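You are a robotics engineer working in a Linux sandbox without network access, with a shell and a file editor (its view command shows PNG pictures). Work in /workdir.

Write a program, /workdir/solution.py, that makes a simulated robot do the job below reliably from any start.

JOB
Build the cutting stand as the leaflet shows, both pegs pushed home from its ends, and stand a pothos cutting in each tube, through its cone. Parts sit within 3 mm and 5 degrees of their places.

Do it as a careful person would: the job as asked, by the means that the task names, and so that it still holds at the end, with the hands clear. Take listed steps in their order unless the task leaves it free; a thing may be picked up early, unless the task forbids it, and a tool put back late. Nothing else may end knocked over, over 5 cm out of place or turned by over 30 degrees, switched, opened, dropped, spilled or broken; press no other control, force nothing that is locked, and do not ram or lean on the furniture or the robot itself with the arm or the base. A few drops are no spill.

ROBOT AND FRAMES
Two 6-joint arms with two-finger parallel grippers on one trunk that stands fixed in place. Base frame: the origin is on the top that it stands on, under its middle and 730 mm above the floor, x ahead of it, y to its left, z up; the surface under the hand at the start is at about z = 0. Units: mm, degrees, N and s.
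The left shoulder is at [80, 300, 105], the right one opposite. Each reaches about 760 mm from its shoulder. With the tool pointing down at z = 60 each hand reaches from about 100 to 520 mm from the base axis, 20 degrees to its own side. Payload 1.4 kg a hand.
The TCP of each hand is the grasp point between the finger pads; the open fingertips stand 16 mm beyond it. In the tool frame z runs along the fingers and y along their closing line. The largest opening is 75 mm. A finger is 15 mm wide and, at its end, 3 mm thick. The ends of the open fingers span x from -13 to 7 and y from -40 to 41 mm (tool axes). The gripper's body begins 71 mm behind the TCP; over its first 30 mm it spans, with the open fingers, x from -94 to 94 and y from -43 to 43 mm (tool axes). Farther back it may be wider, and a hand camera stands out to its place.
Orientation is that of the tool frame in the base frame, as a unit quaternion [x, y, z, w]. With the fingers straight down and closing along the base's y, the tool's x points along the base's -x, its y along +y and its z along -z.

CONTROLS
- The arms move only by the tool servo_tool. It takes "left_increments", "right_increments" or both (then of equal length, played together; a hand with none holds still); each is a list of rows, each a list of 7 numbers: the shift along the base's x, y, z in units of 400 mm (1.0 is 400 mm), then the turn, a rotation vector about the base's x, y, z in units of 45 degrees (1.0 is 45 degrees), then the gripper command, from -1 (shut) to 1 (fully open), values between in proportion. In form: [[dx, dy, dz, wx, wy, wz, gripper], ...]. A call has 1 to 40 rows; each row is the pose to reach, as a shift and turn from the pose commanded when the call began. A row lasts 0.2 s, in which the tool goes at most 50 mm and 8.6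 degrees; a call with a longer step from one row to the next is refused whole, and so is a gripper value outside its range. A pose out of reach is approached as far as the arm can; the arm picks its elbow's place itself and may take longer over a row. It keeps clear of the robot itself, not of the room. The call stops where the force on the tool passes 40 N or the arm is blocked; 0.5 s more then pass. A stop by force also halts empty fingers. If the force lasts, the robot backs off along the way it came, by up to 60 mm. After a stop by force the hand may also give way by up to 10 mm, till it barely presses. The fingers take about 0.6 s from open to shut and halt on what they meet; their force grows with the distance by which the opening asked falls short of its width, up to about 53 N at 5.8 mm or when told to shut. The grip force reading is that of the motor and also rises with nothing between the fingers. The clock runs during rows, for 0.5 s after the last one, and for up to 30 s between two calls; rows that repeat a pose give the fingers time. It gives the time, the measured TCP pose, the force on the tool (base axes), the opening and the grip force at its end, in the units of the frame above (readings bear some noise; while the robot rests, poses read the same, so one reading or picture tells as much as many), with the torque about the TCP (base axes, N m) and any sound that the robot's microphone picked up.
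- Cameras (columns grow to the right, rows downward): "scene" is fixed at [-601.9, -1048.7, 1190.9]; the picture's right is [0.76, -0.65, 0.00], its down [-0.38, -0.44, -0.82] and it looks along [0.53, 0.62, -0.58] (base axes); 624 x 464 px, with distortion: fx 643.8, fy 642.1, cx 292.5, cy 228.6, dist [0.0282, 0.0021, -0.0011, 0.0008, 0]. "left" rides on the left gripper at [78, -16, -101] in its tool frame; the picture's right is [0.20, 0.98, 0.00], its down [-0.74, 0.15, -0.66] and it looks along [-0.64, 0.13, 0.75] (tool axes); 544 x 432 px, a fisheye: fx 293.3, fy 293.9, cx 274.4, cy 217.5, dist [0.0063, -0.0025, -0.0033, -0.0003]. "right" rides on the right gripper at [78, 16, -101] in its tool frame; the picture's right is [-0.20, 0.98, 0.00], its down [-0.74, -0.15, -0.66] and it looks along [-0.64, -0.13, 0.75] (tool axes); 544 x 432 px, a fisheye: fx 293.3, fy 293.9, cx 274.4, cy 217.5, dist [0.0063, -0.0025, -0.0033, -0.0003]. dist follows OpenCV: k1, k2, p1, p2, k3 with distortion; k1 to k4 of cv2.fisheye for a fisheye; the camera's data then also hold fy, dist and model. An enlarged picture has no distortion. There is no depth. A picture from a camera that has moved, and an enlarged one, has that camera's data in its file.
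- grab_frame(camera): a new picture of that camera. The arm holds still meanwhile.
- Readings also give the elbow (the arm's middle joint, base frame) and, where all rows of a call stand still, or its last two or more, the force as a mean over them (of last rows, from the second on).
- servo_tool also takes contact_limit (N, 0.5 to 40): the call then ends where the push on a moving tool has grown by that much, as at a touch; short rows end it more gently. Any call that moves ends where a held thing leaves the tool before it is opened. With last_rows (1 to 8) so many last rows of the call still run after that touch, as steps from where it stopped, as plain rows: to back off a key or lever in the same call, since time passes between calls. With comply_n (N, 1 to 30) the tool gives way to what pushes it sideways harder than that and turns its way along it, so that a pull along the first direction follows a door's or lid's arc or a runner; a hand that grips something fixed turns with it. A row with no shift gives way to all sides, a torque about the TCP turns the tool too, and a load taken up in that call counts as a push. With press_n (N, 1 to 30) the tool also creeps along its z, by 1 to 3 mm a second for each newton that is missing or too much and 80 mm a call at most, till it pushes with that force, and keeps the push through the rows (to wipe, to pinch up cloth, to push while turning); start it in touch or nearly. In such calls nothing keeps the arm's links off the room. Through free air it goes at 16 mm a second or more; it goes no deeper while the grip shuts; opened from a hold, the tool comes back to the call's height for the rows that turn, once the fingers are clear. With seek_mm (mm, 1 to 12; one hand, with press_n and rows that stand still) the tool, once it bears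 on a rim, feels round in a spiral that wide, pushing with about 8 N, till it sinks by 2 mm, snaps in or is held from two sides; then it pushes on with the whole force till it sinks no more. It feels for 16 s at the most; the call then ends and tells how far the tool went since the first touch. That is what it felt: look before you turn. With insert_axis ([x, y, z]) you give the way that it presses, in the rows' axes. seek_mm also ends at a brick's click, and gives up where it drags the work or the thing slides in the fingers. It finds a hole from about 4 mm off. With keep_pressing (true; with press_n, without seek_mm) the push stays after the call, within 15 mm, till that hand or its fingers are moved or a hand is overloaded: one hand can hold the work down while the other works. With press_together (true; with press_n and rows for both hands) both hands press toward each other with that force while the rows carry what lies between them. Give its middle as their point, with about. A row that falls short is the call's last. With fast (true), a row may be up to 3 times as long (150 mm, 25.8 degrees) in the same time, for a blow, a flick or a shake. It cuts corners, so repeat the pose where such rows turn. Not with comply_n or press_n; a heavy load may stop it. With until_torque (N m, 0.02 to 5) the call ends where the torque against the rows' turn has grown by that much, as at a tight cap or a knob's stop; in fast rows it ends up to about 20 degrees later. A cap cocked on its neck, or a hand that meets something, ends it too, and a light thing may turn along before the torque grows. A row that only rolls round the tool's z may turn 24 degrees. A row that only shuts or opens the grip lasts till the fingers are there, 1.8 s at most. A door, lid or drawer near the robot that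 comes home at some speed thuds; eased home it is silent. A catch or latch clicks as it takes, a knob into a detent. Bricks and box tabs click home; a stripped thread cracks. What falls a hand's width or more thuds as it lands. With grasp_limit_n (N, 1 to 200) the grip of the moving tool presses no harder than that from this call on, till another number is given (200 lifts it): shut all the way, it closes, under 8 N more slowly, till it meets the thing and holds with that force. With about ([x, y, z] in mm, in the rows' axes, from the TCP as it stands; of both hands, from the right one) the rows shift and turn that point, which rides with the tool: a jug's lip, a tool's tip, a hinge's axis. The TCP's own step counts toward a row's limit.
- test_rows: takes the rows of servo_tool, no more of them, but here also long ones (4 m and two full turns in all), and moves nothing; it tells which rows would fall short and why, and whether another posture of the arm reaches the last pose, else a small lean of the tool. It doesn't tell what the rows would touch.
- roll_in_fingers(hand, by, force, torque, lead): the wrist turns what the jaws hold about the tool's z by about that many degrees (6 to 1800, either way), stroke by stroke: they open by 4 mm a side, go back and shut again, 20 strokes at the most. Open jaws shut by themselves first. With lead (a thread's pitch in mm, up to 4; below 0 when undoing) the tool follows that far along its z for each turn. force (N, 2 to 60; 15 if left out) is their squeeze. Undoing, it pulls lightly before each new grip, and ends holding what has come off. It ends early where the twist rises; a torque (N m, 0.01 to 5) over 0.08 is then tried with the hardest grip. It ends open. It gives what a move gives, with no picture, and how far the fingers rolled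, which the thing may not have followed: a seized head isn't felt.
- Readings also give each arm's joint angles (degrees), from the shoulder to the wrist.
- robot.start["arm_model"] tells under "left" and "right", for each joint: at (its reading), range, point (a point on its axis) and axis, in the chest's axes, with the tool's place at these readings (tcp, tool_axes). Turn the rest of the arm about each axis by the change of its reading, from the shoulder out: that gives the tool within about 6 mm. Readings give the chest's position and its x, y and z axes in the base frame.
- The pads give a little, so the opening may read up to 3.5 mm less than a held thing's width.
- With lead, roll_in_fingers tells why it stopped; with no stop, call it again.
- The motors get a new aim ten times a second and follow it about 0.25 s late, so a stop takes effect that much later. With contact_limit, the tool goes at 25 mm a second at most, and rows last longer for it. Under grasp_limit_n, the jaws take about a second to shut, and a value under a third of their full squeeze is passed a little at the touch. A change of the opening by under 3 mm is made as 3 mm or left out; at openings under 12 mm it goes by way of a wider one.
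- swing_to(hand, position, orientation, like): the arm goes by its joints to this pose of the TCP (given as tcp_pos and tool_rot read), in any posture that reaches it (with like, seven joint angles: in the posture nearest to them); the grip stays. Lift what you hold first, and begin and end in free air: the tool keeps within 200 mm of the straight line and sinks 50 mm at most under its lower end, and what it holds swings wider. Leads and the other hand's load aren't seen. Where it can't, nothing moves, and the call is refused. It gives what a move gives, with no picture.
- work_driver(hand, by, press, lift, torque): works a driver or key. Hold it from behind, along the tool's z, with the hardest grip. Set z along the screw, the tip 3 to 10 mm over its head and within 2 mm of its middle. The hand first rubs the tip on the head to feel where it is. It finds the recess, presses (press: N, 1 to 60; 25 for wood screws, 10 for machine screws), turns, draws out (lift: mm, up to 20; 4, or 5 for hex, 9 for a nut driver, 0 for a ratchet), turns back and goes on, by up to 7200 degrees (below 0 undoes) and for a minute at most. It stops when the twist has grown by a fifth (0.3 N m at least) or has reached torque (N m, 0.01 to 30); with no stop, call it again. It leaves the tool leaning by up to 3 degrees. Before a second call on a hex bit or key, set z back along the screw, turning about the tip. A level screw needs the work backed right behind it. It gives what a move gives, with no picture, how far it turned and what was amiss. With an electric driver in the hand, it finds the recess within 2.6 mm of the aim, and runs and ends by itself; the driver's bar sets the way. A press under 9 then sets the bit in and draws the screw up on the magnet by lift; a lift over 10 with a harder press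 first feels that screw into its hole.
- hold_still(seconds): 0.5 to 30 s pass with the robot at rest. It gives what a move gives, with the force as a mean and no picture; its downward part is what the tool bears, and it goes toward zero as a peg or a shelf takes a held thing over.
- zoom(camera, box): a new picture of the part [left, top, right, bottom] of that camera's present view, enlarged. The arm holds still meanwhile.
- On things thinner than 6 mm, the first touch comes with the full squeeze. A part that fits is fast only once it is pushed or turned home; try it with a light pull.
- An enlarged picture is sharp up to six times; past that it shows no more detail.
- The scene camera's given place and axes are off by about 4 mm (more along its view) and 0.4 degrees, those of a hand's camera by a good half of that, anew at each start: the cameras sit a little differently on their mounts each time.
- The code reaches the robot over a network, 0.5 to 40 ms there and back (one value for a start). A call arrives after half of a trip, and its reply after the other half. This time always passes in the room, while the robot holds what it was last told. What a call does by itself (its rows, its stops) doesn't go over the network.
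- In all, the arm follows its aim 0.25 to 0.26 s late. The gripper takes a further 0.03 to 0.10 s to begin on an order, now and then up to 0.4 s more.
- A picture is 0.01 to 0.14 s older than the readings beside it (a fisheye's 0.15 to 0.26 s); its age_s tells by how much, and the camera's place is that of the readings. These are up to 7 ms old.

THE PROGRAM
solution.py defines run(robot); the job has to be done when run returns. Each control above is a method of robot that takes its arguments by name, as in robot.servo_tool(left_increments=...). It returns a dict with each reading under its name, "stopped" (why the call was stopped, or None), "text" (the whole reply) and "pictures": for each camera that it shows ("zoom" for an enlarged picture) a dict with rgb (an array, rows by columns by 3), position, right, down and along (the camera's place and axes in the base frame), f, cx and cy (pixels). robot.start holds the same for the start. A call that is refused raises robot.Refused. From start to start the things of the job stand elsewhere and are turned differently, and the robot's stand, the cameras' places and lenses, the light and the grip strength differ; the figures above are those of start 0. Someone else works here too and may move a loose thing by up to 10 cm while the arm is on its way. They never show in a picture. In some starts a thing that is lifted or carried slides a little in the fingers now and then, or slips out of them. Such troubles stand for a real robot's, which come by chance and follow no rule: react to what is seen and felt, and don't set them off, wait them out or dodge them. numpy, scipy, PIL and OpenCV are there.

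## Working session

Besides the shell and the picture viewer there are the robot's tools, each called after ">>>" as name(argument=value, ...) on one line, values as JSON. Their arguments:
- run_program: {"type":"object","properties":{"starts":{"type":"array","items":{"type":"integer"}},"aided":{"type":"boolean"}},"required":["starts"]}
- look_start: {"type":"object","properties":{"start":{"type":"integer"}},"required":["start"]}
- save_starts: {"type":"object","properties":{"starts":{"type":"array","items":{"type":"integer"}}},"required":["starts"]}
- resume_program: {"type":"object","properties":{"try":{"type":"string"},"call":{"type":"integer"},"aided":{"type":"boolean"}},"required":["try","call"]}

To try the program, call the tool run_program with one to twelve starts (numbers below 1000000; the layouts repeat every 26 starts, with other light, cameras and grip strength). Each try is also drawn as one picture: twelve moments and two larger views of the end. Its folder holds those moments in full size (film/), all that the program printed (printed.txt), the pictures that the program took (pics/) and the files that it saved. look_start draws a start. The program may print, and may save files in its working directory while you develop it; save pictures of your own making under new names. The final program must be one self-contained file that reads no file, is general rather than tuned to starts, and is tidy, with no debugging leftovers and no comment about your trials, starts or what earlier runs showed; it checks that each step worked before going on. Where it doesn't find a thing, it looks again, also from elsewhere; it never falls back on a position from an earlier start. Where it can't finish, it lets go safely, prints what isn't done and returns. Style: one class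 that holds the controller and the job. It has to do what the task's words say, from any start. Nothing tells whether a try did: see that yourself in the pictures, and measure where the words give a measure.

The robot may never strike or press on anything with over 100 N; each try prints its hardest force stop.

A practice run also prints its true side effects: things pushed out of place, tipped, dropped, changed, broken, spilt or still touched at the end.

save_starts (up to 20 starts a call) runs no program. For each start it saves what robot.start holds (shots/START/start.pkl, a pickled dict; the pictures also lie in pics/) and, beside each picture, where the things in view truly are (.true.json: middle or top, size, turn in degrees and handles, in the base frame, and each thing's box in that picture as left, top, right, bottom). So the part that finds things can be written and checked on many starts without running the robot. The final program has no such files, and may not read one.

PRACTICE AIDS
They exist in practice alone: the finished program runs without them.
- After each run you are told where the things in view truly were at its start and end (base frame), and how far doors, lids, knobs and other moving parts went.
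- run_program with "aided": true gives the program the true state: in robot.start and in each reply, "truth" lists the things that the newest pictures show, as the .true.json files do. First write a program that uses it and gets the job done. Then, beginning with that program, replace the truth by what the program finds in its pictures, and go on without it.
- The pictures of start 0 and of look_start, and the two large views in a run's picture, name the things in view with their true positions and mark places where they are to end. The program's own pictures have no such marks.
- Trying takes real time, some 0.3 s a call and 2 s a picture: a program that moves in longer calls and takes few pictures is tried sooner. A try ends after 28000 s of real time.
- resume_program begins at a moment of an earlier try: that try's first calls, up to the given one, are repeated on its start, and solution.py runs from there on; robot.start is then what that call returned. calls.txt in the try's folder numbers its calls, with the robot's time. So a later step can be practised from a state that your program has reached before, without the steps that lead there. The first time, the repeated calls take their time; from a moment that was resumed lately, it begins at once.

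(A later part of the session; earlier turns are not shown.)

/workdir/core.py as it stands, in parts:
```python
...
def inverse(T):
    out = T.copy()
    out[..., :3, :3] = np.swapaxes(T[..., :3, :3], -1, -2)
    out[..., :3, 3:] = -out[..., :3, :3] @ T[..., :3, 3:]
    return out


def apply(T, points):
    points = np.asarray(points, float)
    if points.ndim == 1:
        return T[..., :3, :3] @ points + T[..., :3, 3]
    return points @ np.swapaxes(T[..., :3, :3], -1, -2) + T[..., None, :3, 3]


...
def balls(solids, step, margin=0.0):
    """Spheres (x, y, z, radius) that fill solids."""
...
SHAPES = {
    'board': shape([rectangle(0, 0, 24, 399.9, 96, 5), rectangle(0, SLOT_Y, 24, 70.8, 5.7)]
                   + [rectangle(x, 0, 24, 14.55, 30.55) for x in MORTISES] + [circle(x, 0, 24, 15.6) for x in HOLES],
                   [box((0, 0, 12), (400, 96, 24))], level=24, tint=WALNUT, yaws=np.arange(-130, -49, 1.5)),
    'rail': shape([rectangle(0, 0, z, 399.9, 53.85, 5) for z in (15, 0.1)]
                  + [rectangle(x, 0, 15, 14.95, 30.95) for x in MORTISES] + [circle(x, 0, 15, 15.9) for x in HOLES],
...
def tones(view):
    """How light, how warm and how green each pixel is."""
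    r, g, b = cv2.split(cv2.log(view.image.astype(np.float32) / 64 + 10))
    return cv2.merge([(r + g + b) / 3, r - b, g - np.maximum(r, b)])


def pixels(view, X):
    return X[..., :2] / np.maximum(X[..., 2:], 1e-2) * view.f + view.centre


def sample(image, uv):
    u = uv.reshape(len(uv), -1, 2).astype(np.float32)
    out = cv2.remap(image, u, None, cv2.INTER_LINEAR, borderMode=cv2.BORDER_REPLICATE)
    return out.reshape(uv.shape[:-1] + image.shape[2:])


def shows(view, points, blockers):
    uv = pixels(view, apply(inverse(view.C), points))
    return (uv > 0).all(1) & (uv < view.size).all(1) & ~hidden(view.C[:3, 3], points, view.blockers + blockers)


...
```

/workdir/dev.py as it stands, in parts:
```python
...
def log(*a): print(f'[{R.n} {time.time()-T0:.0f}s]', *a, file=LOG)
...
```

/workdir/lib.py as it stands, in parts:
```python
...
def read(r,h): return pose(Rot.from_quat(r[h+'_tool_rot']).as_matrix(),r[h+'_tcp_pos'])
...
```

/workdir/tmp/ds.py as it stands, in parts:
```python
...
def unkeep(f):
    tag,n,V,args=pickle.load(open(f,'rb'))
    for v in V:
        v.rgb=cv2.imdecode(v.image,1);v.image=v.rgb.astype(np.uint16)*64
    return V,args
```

```bash
cd /workdir/tmp; cat > t4.py <<'EOF'
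from ds import *
import collections,re
D=collections.defaultdict(list)
for run in sorted(glob.glob('/workdir/runs/02[36]_start*')):
    sh={int(m.group(1)):float(m.group(2)) for m in re.finditer(r'locate\w* \w+ \d pic (\d+) share ([\d.]+)',open(run+'/log.txt').read())}
    for f in sorted(glob.glob(run+'/k*.pkl')):
        k=int(f[-7:-4])
        if sh.get(k,0)<0.7: continue
        try: V,args=unkeep(f)
        except Exception: continue
        if not isinstance(args[0],str): continue
        name,_,_,bl,T=args
        p=apply(T,balls(SHAPES[name].solids,4)[:,:3])[::3]
        t=np.vstack([sample(tones(v),pixels(v,apply(inverse(v.C),p[m]))[None])[0] for v in V for m in [shows(v,p,list(bl))] if m.any()] or [np.zeros((0,3))])
        if len(t)>5: D[name].append(np.r_[np.median(t,0),np.percentile(tones(V[0])[...,1],20)])
for k,v in D.items():
    v=np.array(v); print(k,len(v),'light',np.percentile(v[:,0],[0,10,50,90,100]),'warm',np.percentile(v[:,1],[0,10,50,90,100]),'bg',np.percentile(v[:,3],[0,50,100]))
EOF
python3 t4.py; cat pl.py | head -80; cat all.sh
```

```text
upright 22 light [3.81 3.88 4.03 4.12 4.24] warm [0.23 0.25 0.35 0.49 0.52] bg [-0.2  -0.07  0.1 ]
board 17 light [4.26 4.3  4.5  4.62 4.67] warm [0.25 0.25 0.32 0.43 0.48] bg [-0.2  -0.13  0.04]
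rail 14 light [4.05 4.29 4.43 4.6  4.62] warm [0.21 0.22 0.31 0.43 0.48] bg [-0.21 -0.11  0.02]
peg 8 light [4.47 4.53 4.66 4.95 5.03] warm [0.37 0.38 0.51 0.57 0.61] bg [-0.22 -0.05  0.09]
plate 7 light [4.05 4.18 4.29 4.74 5.14] warm [0.58 0.61 0.94 1.17 1.29] bg [-0.15 -0.05  0.08]
tube 16 light [4.38 4.46 4.58 4.7  4.81] warm [-0.17 -0.15 -0.12 -0.04 -0.02] bg [-0.16 -0.05  0.12]
cone 18 light [4.73 4.79 4.92 5.   5.09] warm [-0.12 -0.11 -0.1  -0.02 -0.01] bg [-0.23 -0.11 -0.01]
import time,os
os.environ['OMP_NUM_THREADS']='1'
from ds import *
np.set_printoptions(precision=1)
def state(n):
    F=[f'/workdir/tmp/st/{n}.pkl'] if '_' not in str(n) else glob.glob(f'/workdir/state/{n}*')
    b=Builder.__new__(Builder);b.__dict__.update(pickle.load(open(F[0],'rb'))[1]);b.measured=lambda t:True;b.searching=False
    for t in b.things:
        t.moves=getattr(t,'moves',0);t.lost=getattr(t,'lost',False)
        if t.kind=='cutting': t.T=shift(z=max(2.7-apply(t.T,CUTTING_OUTLINE[:2])[:,2].min(),0))@t.T
    return b
def desc(b,m):
    if m is None: return 'NONE'
    G=m.grip;f=[i for i,p in enumerate(GRIPS[m.thing.kind]) if p is m.part][0]
    return f"{m.thing.kind[:3]}{m.thing.serial}({m.thing.T[0,3]:.0f},{m.thing.T[1,3]:.0f}) {m.hand[0]}{f} c{m.cost:.0f} L{np.degrees(np.arccos(-G[2,2])):.0f}"+('' if m.seat is not None else '>({:.0f},{:.0f})'.format(*m.leave.stations[0][:2,3]))
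def draw_map(b,name='/workdir/tmp/o.png',k=1):
    im=np.full((800*k,1600*k,3),255,np.uint8)
    def px(P): return np.c_[(800-P[:,1])*k,(760-P[:,0])*k].astype(np.int32)
    for a in b.arms.values(): cv2.circle(im,tuple(px(a.foot[None,:3,3])[0].tolist()),50*k,(0,0,0),1)
    for t in b.things:
        for s in b.solids([t]): cv2.polylines(im,[cv2.convexHull(px(corners([s])))],True,(0,140,0) if t.kind=='cutting' else (0,0,200),1)
        cv2.putText(im,f'{t.kind[:2]}{t.serial}',tuple(px(t.T[None,:3,3])[0].tolist()),0,.5*k,(200,0,0))
    if name: cv2.imwrite(name,im)
    return im
def simulate(n,verbose=False,b=None):
    b=b or state(n);t0=time.time();out=[];worst=0
    for kind,seats in STEPS.items():
        for it in range(len(seats)+8):
            free=b.free_seats(kind)
            if not free or not b.loose(kind): break
            t1=time.time();m=b.next_move(kind,free);worst=max(worst,time.time()-t1)
            if not m: pickle.dump((0,{k:v for k,v in b.__dict__.items() if k!='measured'}),open(f'/workdir/tmp/st/{n}s.pkl','wb'));return out+[f'STUCK {kind} '+str([(t.serial,t.T[:3,3].round().tolist()) for t in b.loose(kind)])],b
            if verbose or m.seat is None or m.cost>FAIR_COST: out.append(desc(b,m))
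            t=m.thing
            if m.seat is None:
                t.T=shift(*b.rng.normal(size=2)*2,-2.3*(t.kind=='cutting'))@m.leave.stations[0]@m.turn;t.host=None;t.moves+=1
            else:
                t.T=b.board.T@m.seat@m.turn;t.seat=m.seat;t.host=b.board
                if kind=='cutting': t.T=t.T@shift(z=92)@turn('x',-7)@shift(z=-92)
        else: return out+['LOOP '+kind],b
    return out+[f'ok {time.time()-t0:.0f}s worst {worst:.0f}s'],b
if __name__=='__main__':
    for n in sys.argv[1:]:
        if n!='-v': print(n,' | '.join(simulate(n,'-v' in sys.argv)[0]),flush=True)
cd /workdir/tmp; (timeout 560 python3 pl.py 0 1 2 3 4 5 6 7 8 9 10 11 12 > a.txt 2>&1 & timeout 560 python3 pl.py 13 14 15 16 17 18 19 20 22 23 24 25 > b.txt 2>&1; wait) ; cat a.txt b.txt | cut -c1-400
```

```bash
cd /workdir; wc core.py; sed -n 1,520p core.py
```

```text
  2135  14607 116057 core.py
"""Builds the cutting stand of the leaflet and stands a pothos cutting in each tube.

Lengths are in mm, angles in degrees, poses are 4 x 4 matrices in the base frame.
"""
from types import SimpleNamespace as Record

import cv2
import numpy as np
from scipy.spatial.transform import Rotation

# ---------------------------------------------------------------- poses


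def shift(x=0.0, y=0.0, z=0.0):
    x, y, z = np.broadcast_arrays(x, y, z)
    T = np.tile(np.eye(4), x.shape + (1, 1))
    T[..., 0, 3], T[..., 1, 3], T[..., 2, 3] = x, y, z
    return T


def turn(axis, angle):
    a = np.radians(angle)
    i, j = {'x': (1, 2), 'y': (2, 0), 'z': (0, 1)}[axis]
    T = np.tile(np.eye(4), np.shape(a) + (1, 1))
    T[..., i, i] = T[..., j, j] = np.cos(a)
    T[..., j, i] = np.sin(a)
    T[..., i, j] = -np.sin(a)
    return T


def flat(x, y, yaw=0.0):
    return shift(x, y) @ turn('z', yaw)


def yaw_of(T):
    return np.degrees(np.arctan2(T[..., 1, 0], T[..., 0, 0]))


def inverse(T):
    out = T.copy()
    out[..., :3, :3] = np.swapaxes(T[..., :3, :3], -1, -2)
    out[..., :3, 3:] = -out[..., :3, :3] @ T[..., :3, 3:]
    return out


def apply(T, points):
    points = np.asarray(points, float)
    if points.ndim == 1:
        return T[..., :3, :3] @ points + T[..., :3, 3]
    return points @ np.swapaxes(T[..., :3, :3], -1, -2) + T[..., None, :3, 3]


def twist(d):
    """The pose for a shift and a rotation vector."""
    d = np.asarray(d, float)
    T = shift(d[..., 0], d[..., 1], d[..., 2])
    T[..., :3, :3] = Rotation.from_rotvec(np.radians(d[..., 3:])).as_matrix()
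    return T


def untwist(T):
    return np.concatenate([T[..., :3, 3], np.degrees(Rotation.from_matrix(T[..., :3, :3]).as_rotvec())], -1)


def axes(x, y, z, origin=(0, 0, 0)):
    u, _, v = np.linalg.svd(np.array([x, y, z], float).T)
    T = shift(*origin)
    T[:3, :3] = u @ v
    return T


def norm(v):
    return np.linalg.norm(v, axis=-1)


def unit(v):
    return v / np.maximum(norm(v), 1e-9)[..., None]


def grid(*ranges):
    return np.stack(np.meshgrid(*ranges, indexing='ij'), -1).reshape(-1, len(ranges))


def span(limit, step):
    return np.arange(-int(limit / step), int(limit / step) + 1) * float(step)


# ---------------------------------------------------------------- solids


def box(centre, size, rounding=0.0):
    """A box whose upright edges may be rounded, as far as a cylinder."""
    return Record(T=shift(*centre), half=np.array(size, float) / 2, rounding=rounding)


def drum(z0, z1, radius):
    return box((0, 0, (z0 + z1) / 2), (2 * radius, 2 * radius, z1 - z0), radius)


def rod(a, b, radius):
    a, b = np.array(a, float), np.array(b, float)
    z = unit(b - a)
    x = unit(np.cross(z, np.eye(3)[np.argmin(abs(z))]))
    return moved([drum(0, norm(b - a), radius)], axes(x, np.cross(z, x), z, a))[0]


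def moved(solids, T, grow=0.0):
    return [Record(T=T @ s.T, half=s.half + grow, rounding=max(s.rounding + grow, 0) if s.rounding else 0) for s in solids]


def corners(solids):
    return np.vstack([apply(s.T, grid((-1, 1), (-1, 1), (-1, 1)) * s.half) for s in solids])


def distance(solid, points):
    p = abs((points - solid.T[:3, 3]) @ solid.T[:3, :3]) - solid.half
    x, y, z = p[:, 0] + solid.rounding, p[:, 1] + solid.rounding, p[:, 2]
    side = np.hypot(np.maximum(x, 0), np.maximum(y, 0)) + np.minimum(np.maximum(x, y), 0) - solid.rounding
    return np.hypot(np.maximum(side, 0), np.maximum(z, 0)) + np.minimum(np.maximum(side, z), 0)


def balls(solids, step, margin=0.0):
    """Spheres (x, y, z, radius) that fill solids."""
    out = []
    for s in solids:
        r = min(s.half.min(), step)
        p = grid(*[np.linspace(r - h, h - r, int(np.ceil(2 * (h - r) / (1.5 * step) - 1e-6)) + 1) for h in s.half])
        if s.rounding > r:
            core = np.clip(p[:, :2], s.rounding - s.half[:2], s.half[:2] - s.rounding)
            p[:, :2] = core + unit(p[:, :2] - core) * np.minimum(norm(p[:, :2] - core), s.rounding - r)[:, None]
        out.append(np.c_[apply(s.T, p), np.full(len(p), r + margin)])
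    return np.vstack(out)


def free_share(eye, points, solids):
    """The share of the way from the eye to each point that lies before the first solid."""
    out = np.ones(len(points))
    for s in solids:
        e = (eye - s.T[:3, 3]) @ s.T[:3, :3]
        d = (points - eye) @ s.T[:3, :3] + 1e-9
        a, b = (-s.half - e) / d, (s.half - e) / d
        near, far = np.minimum(a, b).max(1), np.maximum(a, b).min(1)
        if s.rounding >= s.half[:2].max():
            dd, de = (d[:, :2] ** 2).sum(1), d[:, :2] @ e[:2]
            root = np.sqrt(np.maximum(de ** 2 - dd * (e[:2] @ e[:2] - s.rounding ** 2), 0))
            near, far = np.maximum(near, (-de - root) / dd), np.minimum(far, (root - de) / dd)
        out = np.where((near < far) & (far > 0), np.minimum(out, near), out)
    return out


def hidden(eye, points, solids):
    return free_share(eye, points, solids) < 1


# ---------------------------------------------------------------- the arms

SIDE = {'left': 1, 'right': -1}
OTHER = {'left': 'right', 'right': 'left'}
LOW = np.array([-148, -88, 2, -88, -88, -118.0])
HIGH = np.array([148, 118, 175, 88, 88, 118.0])
FULL_OPENING = 75.0
FINGER = np.array([(16, -8), (8, -15), (-6, -29), (-20, -44), (-32, -59), (-48, -95), (-60, -95)], float)
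LINKS = [
    [drum(-105, 0, 42), box((15, 0, 0), (80, 76, 76))],
    [drum(55, 230, 36), box((-15, 0, 255), (125, 96, 130))],
    [box((-52, 0, 125), (70, 56, 190)), box((-60, 0, 245), (66, 72, 66))],
    [box((-66, 0, 74), (72, 66, 70)), box((0, 0, 30), (64, 64, 30))],
]
POLE = [drum(0, 45, 54), rod((0, 0, 40), (-8, 0, 110), 36), rod((0, 0, 90), (-130, 0, 800), 26)]

WALL = [box((200, 0, 400), (400, 3000, 800))]
# Where things may stand that have not been found: low ones anywhere, tall ones at the back.
LOW_THINGS = [box((400, 0, 55), (1200, 2400, 110))]
TALL_THINGS = moved([box((150, 0, 150), (300, 2400, 300))], shift(x=425) @ turn('y', 30))

# What calibration finds for an arm: joint zeros, the camera on its mount, the foot, sag per N m, play.
ZEROS, MOUNT, FOOT, SAG, PLAY = slice(0, 6), slice(6, 12), slice(12, 18), slice(18, 22), 22
ERROR_MEAN = np.r_[np.zeros(18), 0.065, 0.1, 0.45, 1.25, 0.14]
ERROR_SPREAD = np.r_[1, 1, 1, 1.5, 1.5, 4, 2.5, 2.5, 2.5, 0.25, 0.25, 0.25, 0.7, 0.7, 0.7, 0.6, 0.6, 1e-3, 0.03, 0.08, 0.15, 0.4, 0.03]

# The joints stick within about this many degrees of their aim; a fading shake of the aim centres them on it.
FRICTION = np.array([0.5, 0.75, 0.85, 0.75, 0.6, 0.5])
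SHAKE = FRICTION * (1, -1, 1, -1, 1, 1)
FADING, GENTLE = np.r_[np.linspace(3, 0.8, 16), 0], np.r_[np.full(10, 1.5), 1.2, 0.8, 0]
# Degrees that each joint gives way per N m.
GIVE = np.array([0.72, 0.78, 0.82, 6.2, 7.0, 5.7])


def frames(foot, a):
    """The frames of the turret, upper arm, forearm, wrist and tool for joint angles a."""
    turret = foot @ shift(z=105) @ turn('z', a[..., 0])
    upper = turret @ shift(x=20) @ turn('y', a[..., 1])
    fore = upper @ shift(z=264) @ turn('y', a[..., 2])
    wrist = fore @ shift(-60, 0, 245) @ turn('y', a[..., 3])
    tool = wrist @ shift(z=74) @ turn('x', a[..., 4]) @ turn('z', a[..., 5]) @ shift(44, 0, 166.3)
    return turret, upper, fore, wrist, tool


def joints_for(foot, T):
    """The joint angles for tool poses; not a number beyond reach."""
    T = inverse(foot) @ T
    w = apply(T, (-44, 0, -166.3))
    yaw = np.degrees(np.arctan2(w[..., 1], w[..., 0]))
    M = turn('z', -yaw) @ T
    pitch = np.arctan2(M[..., 0, 2], M[..., 2, 2]) % (2 * np.pi)
    out, up = norm(w[..., :2]) - 20 - 74 * np.sin(pitch), w[..., 2] - 105 - 74 * np.cos(pitch)
    fore = np.hypot(245, 60)
    cosine = (out ** 2 + up ** 2 - 264 ** 2 - fore ** 2) / (2 * 264 * fore)
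    bend = np.arccos(np.where(abs(cosine) <= 1, cosine, np.nan))
    shoulder = np.arctan2(out, up) - np.arctan2(fore * np.sin(bend), 264 + fore * np.cos(bend))
    elbow = bend + np.arctan2(60, 245)
    return np.degrees(np.stack([np.radians(yaw), shoulder, elbow, pitch - shoulder - elbow,
                                -np.arcsin(np.clip(M[..., 1, 2], -1, 1)), np.arctan2(M[..., 1, 0], M[..., 1, 1])], -1))


def gravity_torques(a, payload=0.0):
    """N m on the shoulder, the elbow and the two wrist joints."""
    _, upper, fore, wrist, tool = frames(np.eye(4), a)
    masses = [(1.24, apply(upper, (0, 0, 132))), (0.85, apply(fore, (-30, 0, 122))), (0.46, apply(wrist, (-50, 0, 64))),
              (0.55, apply(tool, (-40, 0, -90))), (payload, tool[..., :3, 3])]
    hinges = [(f[..., :3, 3], f[..., :3, 1]) for f in (upper, fore, wrist)] + [(apply(wrist, (0, 0, 74)), wrist[..., :3, 0])]
    return np.stack([sum(0.00981 * m * ((c - p)[..., 0] * axis[..., 1] - (c - p)[..., 1] * axis[..., 0]) for m, c in masses[j:])
                     for j, (p, axis) in enumerate(hinges)], -1)


def joint_errors(errors, a, payload=0.0):
    """How far the links stand from what the motors read, without the play."""
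    out = np.zeros(np.shape(a)) + errors[ZEROS]
    out[..., 1:5] += errors[SAG] * gravity_torques(a, payload)
    return out


def finger_thickness(z):
    return 3 + 0.35 * (16 - z)


def hand_solids(hand, opening, camera=True):
    out = [box((-43, 0, -73), (104, 88, 26)), moved([drum(-197, -85, 30)], shift(x=-44))[0], box((-85, 0, -98), (22, 34, 26))]
    for side in (-1, 1):
        out.append(box((-43, side * (opening / 2 + 14), -60), (104, 30, 24)))
        for (z0, _), (z1, back) in zip(FINGER[:-2], FINGER[1:-1]):
            t = finger_thickness(z1)
            out.append(box(((back + 7) / 2, side * (opening + t) / 2, (z0 + z1) / 2), (7 - back, t, z0 - z1)))
    if camera:
        out += [box((83, -17 * SIDE[hand], -107), (30, 30, 30)), rod((-20, 0, -120), (80, -16 * SIDE[hand], -108), 7)]
    return out


def hand_balls(hand, opening):
    solids = hand_solids(hand, opening)
    out = [balls(solids[:3] + solids[-2:], 16, 4), balls([solids[3], solids[9]], 13, 2)]
    for z in (16, 10, 3, -5, -14, -24, -35, -47):
        back = np.interp(-z, -FINGER[:, 0], FINGER[:, 1])
        x = np.linspace(back, 7, int((7 - back) / 14) + 2)
        y = opening / 2 + finger_thickness(z)
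        out.append(grid(x, (-y, -opening / 2, opening / 2, y), (z,), (0,)))
    return np.vstack(out)


def parked(hand):
    return np.array([70 * SIDE[hand], -8, 62, 75, 0, 0.0])


LINK_BALLS = [balls(link, 36, 9) for link in LINKS]

# ---------------------------------------------------------------- shapes
# A shape has sharp edges (points with tangents), round walls (a pose, and z0, r0, z1, r1 along its axis) and solids.


def line(a, b, trim=0.8):
    a, b = np.array(a, float), np.array(b, float)
    s = np.arange(trim, norm(b - a) - trim + 1e-6, 0.7)
    return np.c_[a + s[:, None] * unit(b - a), np.tile(unit(b - a), (len(s), 1))]


def loop(points, trim=0.8):
    return np.vstack([line(a, b, trim) for a, b in zip(points, points[1:] + points[:1])])


def rectangle(x, y, z, length, width, trim=0.8):
    return loop([(x + i * length / 2, y + j * width / 2, z) for i, j in ((-1, -1), (1, -1), (1, 1), (-1, 1))], trim)


def circle(x, y, z, radius):
    t = np.linspace(0, 2 * np.pi, int(9 * radius), endpoint=False)
    return np.c_[x + radius * np.cos(t), y + radius * np.sin(t), z + 0 * t, -np.sin(t), np.cos(t), 0 * t]


def cuboid(solid, trim=1.5):
    """The twelve edges of a box."""
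    out = []
    for k, along in enumerate(np.eye(3)):
        for p in grid(*[(0,) if j == k else (-1, 1) for j in range(3)]):
            out.append(line(apply(solid.T, (p - along) * solid.half), apply(solid.T, (p + along) * solid.half), trim))
    return np.vstack(out)


def shape(edges, solids, walls=(), level=None, tint=None, yaws=(0,), clear=False):
    """Level, tint and yaws tell how to find it from above: the height of its outline and its contrast to the table."""
    return Record(edges=np.vstack(edges), solids=solids, walls=[(np.eye(4), wall) for wall in walls],
                  level=level, tint=tint, yaws=yaws, opaque=[] if clear else solids)


def moved_edges(edges, T):
    return np.c_[apply(T, edges[:, :3]), edges[:, 3:] @ T[:3, :3].T]


def joined(members):
    """One shape of several, each with its pose."""
    out = shape([moved_edges(form.edges, T) for form, T in members], [s for form, T in members for s in moved(form.solids, T)], yaws=CROSSWISE)
    out.walls = [(T @ W, wall) for form, T in members for W, wall in form.walls]
    out.opaque = [s for form, T in members for s in moved(form.opaque, T)]
    return out


def upright_shape():
    body, top, foot = box((0, 0, 46), (13.7, 53.5, 61.7)), box((0, 0, 94.5), (13.7, 29.3, 36.6)), box((0, 0, 8), (13.7, 29.3, 15.6))
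    edges = np.vstack([cuboid(body), cuboid(top), cuboid(foot)])
    seam = (abs(abs(edges[:, 2] - 46) - 31) < 1.5) & (abs(edges[:, 1]) < 17) & (abs(edges[:, 5]) < 0.5)
    holes = [loop([(x, -5.6, 92.3), (x, 5.6, 92.3), (x, 5.6, 103.4), (x, -5.6, 103.4)]) for x in (-6.85, 6.85)]
    return shape([edges[~seam]] + holes, [body, top, foot], level=113, tint=WALNUT, yaws=np.arange(0, 180, 10))


def cone_shape():
    edges = [circle(0, 0, z, radius) for z, radius in ((0.2, 9.7), (12, 15.6), (21, 22), (29.5, 22), (30, 19))]
    solids = [drum(21.1, 29.5, 21.7), drum(16.5, 21.1, 18.7), drum(12.1, 16.5, 15.6), drum(4, 12.1, 11), drum(0, 4, 9.6)]
    return shape(edges, solids, [(0, 9.7, 5, 11.4), (5, 11.4, 12, 11.4), (12, 15.6, 21, 22), (21, 22, 28.5, 22)], level=30, tint=WHITE)


def block_shape(size, tint, yaws, trim=4):
    solid = box((0, 0, size[2] / 2), size)
    return shape([cuboid(solid, trim)], [solid], level=size[2], tint=tint, yaws=yaws)


MORTISES = (-172, 172)
HOLES = (-108, -36, 36, 108)
SLOT_Y = -35
WALNUT, PINE, WHITE, GREEN = (0, 0.5, 0), (0.25, 0.6, 0), (0.6, 0, 0), (0, 0, 0.4)
CROSSWISE = np.arange(-150, -29, 3)
PEG = [box((-13.7, 0, 8.5), (18.4, 15.45, 16.3)), box((9.1, 0, 5.1), (27.2, 9.85, 8.4))]
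LEAFLET = moved([box((0, 0, 150), (420, 2, 300))], shift(z=5) @ turn('x', -30))
STEM = 160
LEAF = shift(0, 17, 182) @ turn('x', -40)
CUTTING_OUTLINE = np.vstack([(0, 0, 0), (0, 0, STEM), apply(LEAF, [
    (0, 0, 0), (16, 0, 4), (23, 0, 18), (18, 0, 36), (0, 0, 62), (-18, 0, 36), (-23, 0, 18), (-16, 0, 4), (0, 0, 0)])])

SHAPES = {
    'board': shape([rectangle(0, 0, 24, 399.9, 96, 5), rectangle(0, SLOT_Y, 24, 70.8, 5.7)]
                   + [rectangle(x, 0, 24, 14.55, 30.55) for x in MORTISES] + [circle(x, 0, 24, 15.6) for x in HOLES],
                   [box((0, 0, 12), (400, 96, 24))], level=24, tint=WALNUT, yaws=np.arange(-130, -49, 1.5)),
    'rail': shape([rectangle(0, 0, z, 399.9, 53.85, 5) for z in (15, 0.1)]
                  + [rectangle(x, 0, 15, 14.95, 30.95) for x in MORTISES] + [circle(x, 0, 15, 15.9) for x in HOLES],
                  [box((0, 0, 7.5), (400, 54, 15))], level=15, tint=WALNUT, yaws=np.arange(-180, 0, 1.5)),
    'upright': upright_shape(),
    'peg': shape([cuboid(s, 2) for s in PEG], PEG, level=9.3, tint=PINE, yaws=np.arange(0, 360, 10)),
    'plate': block_shape((69.6, 4.5, 32), PINE, CROSSWISE, 1.5),
    'tube': shape([circle(0, 0, z, radius) for z, radius in ((105, 15.05), (105, 12.7), (101.8, 15.05), (5, 12), (0.8, 13.6))],
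                  [drum(0, 105, 15)], [(5, 15, 100, 15)], level=105, clear=True),
    'cone': cone_shape(),
    'cutting': shape([circle(0, 0, 0, 2.7)], [drum(0, STEM, 2.7), rod((0, 0, STEM), LEAF[:3, 3], 2.5)]
                     + moved([box((0, 0, 22), (44, 8, 40)), box((0, 0, 50), (20, 8, 20))], LEAF), [(0, 2.7, STEM, 2.7)]),
    'rack': block_shape((210, 64, 24), PINE, CROSSWISE),
    'block': block_shape((232, 52, 46), PINE, CROSSWISE),
    'carton': block_shape((122, 58, 186), GREEN, np.arange(-125, -54, 3)),
    'leaflet': shape([cuboid(LEAFLET[0])], LEAFLET + [box((0, 76, 1), (420, 152, 2)), box((0, 110, 65), (420, 76, 130))],
                     level=5, tint=WHITE, yaws=np.arange(-114, -65, 1.5)),
}

# ---------------------------------------------------------------- the job


def part(anchors, yaws, leans, depths, width, opening, symmetry=1, lift=25, force=200, closed=0, roll=0, upright=90):
    """A family of grips on a part, as tool poses in its frame. An anchor (x, z, cost) is the point between the pads.

    Lift is how far the part is raised when taken, closed the opening that is asked for to hold it.
    A lean of more than upright costs more, as the hand's camera then sees little of the seat.
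    """
    anchor, yaw, lean, depth = grid(np.arange(len(anchors)), yaws, leans, depths).T
    x, z, cost = np.array(anchors, float)[anchor.astype(int)].T
    cost = cost + depth / 8 + np.maximum(abs(lean) - upright, 0) / 15
    if closed:
        slant = np.radians(90 - abs(lean))
        depth = 16 + 7 * abs(np.tan(slant)) - (16 - depth) / np.cos(slant)
    grips = shift(x, 0, z) @ turn('y', roll) @ turn('z', yaw) @ turn('y', 180 - lean) @ shift(z=-depth)
    return Record(grips=grips, cost=cost, width=width, opening=opening, force=force, closed=closed,
                  symmetry=turn('z', np.arange(0, 360, 360 / symmetry)), lift=lift)


ALONG_STEM = (-135, -120, -105, -90, -75, -60, 45, 60, 75, 90, 105, 120, 135)
# The first family of each kind is the usual one; the others serve in tight spots and for parts that have fallen over.
GRIPS = {
    'upright': [part([(0, 66, 0), (0, 84, 0.4), (0, 100, 1)], (90,), np.arange(-80, 81, 10), (0,), 14, 36, 2, lift=35),
                part([(0, 62, 0)], (0,), np.arange(-130, 131, 5), (10.5, 12.5, 15), 54, 75, 2)],
    'rail': [part([(0, 8, 0), (-35, 8, 1), (35, 8, 1), (-70, 8, 3), (70, 8, 3)], (0,), np.arange(-60, 61, 6), (6, 9, 12), 54, 75, 2)],
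    'peg': [part([(-14, 9, 0), (-14, 12, 1)], (0, 180), np.arange(-70, 71, 7), (7, 9.5, 12), 16, 32),
            part([(-14, 9, 0.5)], (0, 180), np.arange(-180, 180, 9), (9.5, 12, 15), 16, 25),
            part([(0, 5, 1)], (90, 270), np.arange(-180, 180, 9), (9, 12, 15, 18), 46, 58),
            part([(6, 5, 1), (14, 5, 1.5)], (0, 180), np.arange(-70, 71, 7), (12, 14, 17), 10, 20)],
    'plate': [part([(0, 25, 0), (0, 28, 0.8)], (90,), np.arange(20, 65, 2), (4, 7, 10), 70, 75, lift=28),
              part([(0, 22, 1)], (90,), np.arange(-135, 136, 5), (8, 14, 16, 18), 70, 75, lift=28)],
    'tube': [part([(0, 98, 0)], (0,), np.arange(-70, 81, 10), (1, 5), 30, 52, 24, force=25, upright=35),
             part([(0, 96, 0.5), (0, 70, 1)], (0,), np.arange(-130, 131, 10), (2, 7), 30, 42, 24, force=25)],
    'cone': [part([(0, 26, 0)], (0,), np.arange(-70, 81, 10), (0, 6), 44, 64, 24, force=25, upright=35),
             part([(0, 25, 1)], (0,), np.arange(-180, 180, 10), (3, 10, 14), 44, 54, 24, force=25)],
    'cutting': [part([(0, 142, 0), (0, 130, 0.6)], np.arange(0, 360, 15), ALONG_STEM, (4, 8, 11, 13.5), 5.4, 22, lift=30, closed=4.5),
                part([(0, z, 1 + abs(z - 130) / 50) for z in range(15, 160, 20)], np.arange(0, 360, 15), ALONG_STEM,
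                     (9, 13.5), 5.4, 15, lift=30, closed=4.5)],
}
# One finger behind a peg's head and the other behind its tenon squeeze the peg home.
SQUEEZE = part([(-14, 9.5, 0), (-14, 11, 0.5), (-14, 12.5, 1)], (90, 270), np.arange(-42, 43, 6), (16,), 32, 70, roll=-6)


def entry(depth, push, slides=(), tilt=(0, 0), last=0, lookout=(0, 0, 0), foot=((0, 0, 0),), frame=np.eye(4), leeway=(2.5, 5)):
    """How a part goes into its seat: how deep, with what push, and how far short of it the hand lets go.

    A tight fit is begun tilted, so that one corner dips in, and slides over the rim through points (x, y, push along x, push along y).
    The z of the frame is the way out. From the lookout, beside the way in, the hand measures both; the foot goes in first.
    It counts as seated where the pictures show its foot within the leeway, along the way and across it.
    """
    return Record(depth=depth, push=push, slides=np.array(slides, float), tilt=np.array(tilt, float), last=last,
                  lookout=shift(*lookout), foot=np.array(foot, float), frame=frame, leeway=leeway)


ENTRIES = {
    'upright': entry(15, 2.5, [(-2.5, -3.5, 0, 0), (2, -3.5, 2, 0), (0, -3.5, -0.8, 0), (0, -3.5, 0, 0), (0, 2, 0, 1.5)], (3, 3.5)),
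    'rail': entry(36, 4.5, [(-2.5, -3.5, 0, 0), (6, -3.5, 2, 0), (-6, -3.5, -2, 0), (0, -3.5, 0, 0), (0, 5, 0, 2)], (0, -3.5),
                  foot=[(x, 0, 0) for x in MORTISES], leeway=(2.5, 6)),
    'peg': entry(27, 1.2, [(-2, 0, 0, 0), (2, 0, 2, 0), (0, 0, -0.8, 0)], (5, 0), 16, (0, 0, 10), [(22, 0, 4)],
                 axes((0, 1, 0), (0, 0, -1), (-1, 0, 0), (22, 0, 4)), (6, 5)),
    'plate': entry(10, 2, [(-2, -3.5, 0, 0), (3.5, -3.5, 1, 0), (0.5, -3.5, 0.5, 0), (0.5, 3.5, 0.5, 1)], (5, 2.5),
                   lookout=(0, -20, 0), frame=turn('z', 90)),
    'tube': entry(83, 1.2, leeway=(3, 6)),
    'cone': entry(12, 1, leeway=(3, 5)),
    'cutting': entry(118, 0.2, last=2, foot=[(0, 0, 0), (0, 0, 92)], leeway=(12, 16)),
}
HOVER, FAIR_COST, DETOUR = 48, 11, 2
WEIGHTS = {'rail': 0.18, 'upright': 0.04, 'plate': 0.09, 'tube': 0.05}
ANY_YAW = turn('z', np.arange(0, 360, 15))
# How parts can lie when they have fallen over, those first that are the soonest put right.
TUMBLES = {
    'upright': [turn('y', 90)],
    'peg': [turn('x', 90), turn('x', -90), turn('y', -90), turn('x', 180)],
    'plate': [turn('x', -90), turn('x', 90)],
    'tube': [turn('y', 90)],
    'cone': [turn('y', 60), turn('y', 90), turn('x', 180)],
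}


def rests(kind):
    """The poses in which a thing can rest on the origin, the proper one first."""
    out = [np.eye(4)]
    for R in TUMBLES.get(kind, ()):
        points = apply(R, SHAPES[kind].edges[:, :3])
        out.append(shift(*-(points.min(0) + points.max(0) * (1, 1, 0)) * (0.5, 0.5, 1)) @ R)
    return out


def lying(T):
    """How a cutting is set down: it keeps its roll and lies as low as it can."""
    roll = np.degrees(np.arctan2(T[2, 1], -T[2, 0]))
    poses = turn('y', np.arange(45, 135)) @ turn('z', -roll) @ shift(z=-STEM / 2)
    heights = apply(poses, CUTTING_OUTLINE)[..., 2]
    i = (-heights.min(1)).argmin()
    return shift(z=5 - heights[i].min()) @ poses[i]


# The leaflet's steps, with the seats in the frame of the base board.
STEPS = {
    'upright': [shift(x, 0, 9) for x in MORTISES],
    'rail': [shift(z=86)],
    'peg': [turn('z', yaw) @ shift(-174.5, 0, 101) for yaw in (0, 180)],
    'plate': [shift(0, SLOT_Y, 14)],
    'tube': [shift(x, 0, 18) for x in HOLES],
    'cone': [shift(x, 0, 111) for x in HOLES],
    'cutting': [shift(x, 0, 23) for x in HOLES],
}

# What stands on the table: how many, and the least score and share of edges that tell one.
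INVENTORY = {'board': (1, 0.3, 0.55), 'leaflet': (1, 0.25, 0.5), 'block': (1, 0.45, 0.35), 'carton': (1, 0.2, 0.45), 'rail': (1, 0.35, 0.6),
             'rack': (1, 0.28, 0.4), 'cone': (4, 0.55, 0.4), 'peg': (2, 0.45, 0.4), 'tube': (4, 0.25, 0.5), 'cutting': (4, 0, 0.5),
             'upright': (2, 0.25, 0.5), 'plate': (1, 0.25, 0.5)}
SOUGHT = list(INVENTORY)[1:-2]
IN_RACK = [('upright', shift(-75, 0, 7)), ('upright', shift(-15, 0, 7)), ('plate', shift(60, 0, 12))]

# ---------------------------------------------------------------- pictures

WIDE = (110, 10, 440, 290)
# How far a fit may stray from the expected pose, as a shift and a turn.
STANDING, LOOSE, FALLEN = (5, 5, 1, 0.5, 0.5, 5), (5, 5, 1.2, 2, 2, 5), (6, 6, 6, 10, 10, 10)
SLIDING, SEATED = (2, 0.6, 2, 0.7, 2.5, 0.7), (1.5, 1.5, 1.5, 1.5, 1.5, 1.5)


def camera_pose(picture):
    return axes(picture['right'], picture['down'], picture['along'], picture['position'])


def lens_pixels(lens, X):
    """Where points of a camera's frame fall in its plain picture."""
    k = lens['dist']
    if lens['model'] == 'fisheye':
        angle = np.arctan2(norm(X[..., :2]), X[..., 2])
        xy = unit(X[..., :2]) * (angle * (1 + k[0] * angle ** 2 + k[1] * angle ** 4))[..., None]
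    else:
        xy = X[..., :2] / np.maximum(X[..., 2:], 1)
        xy = xy * (1 + k[0] * (xy ** 2).sum(-1, keepdims=True))
    return xy * lens['f'] + (lens['cx'], lens['cy'])


def make_view(picture, C, blockers):
    image = cv2.GaussianBlur(picture['rgb'].astype(np.uint16) * 64, (0, 0), 0.8)
    return Record(image=image, f=picture['f'], C=C, centre=np.array([picture['cx'], picture['cy']]),
                  size=np.array(image.shape[1::-1]), blockers=blockers)


def tones(view):
    """How light, how warm and how green each pixel is."""
    r, g, b = cv2.split(cv2.log(view.image.astype(np.float32) / 64 + 10))
    return cv2.merge([(r + g + b) / 3, r - b, g - np.maximum(r, b)])
```

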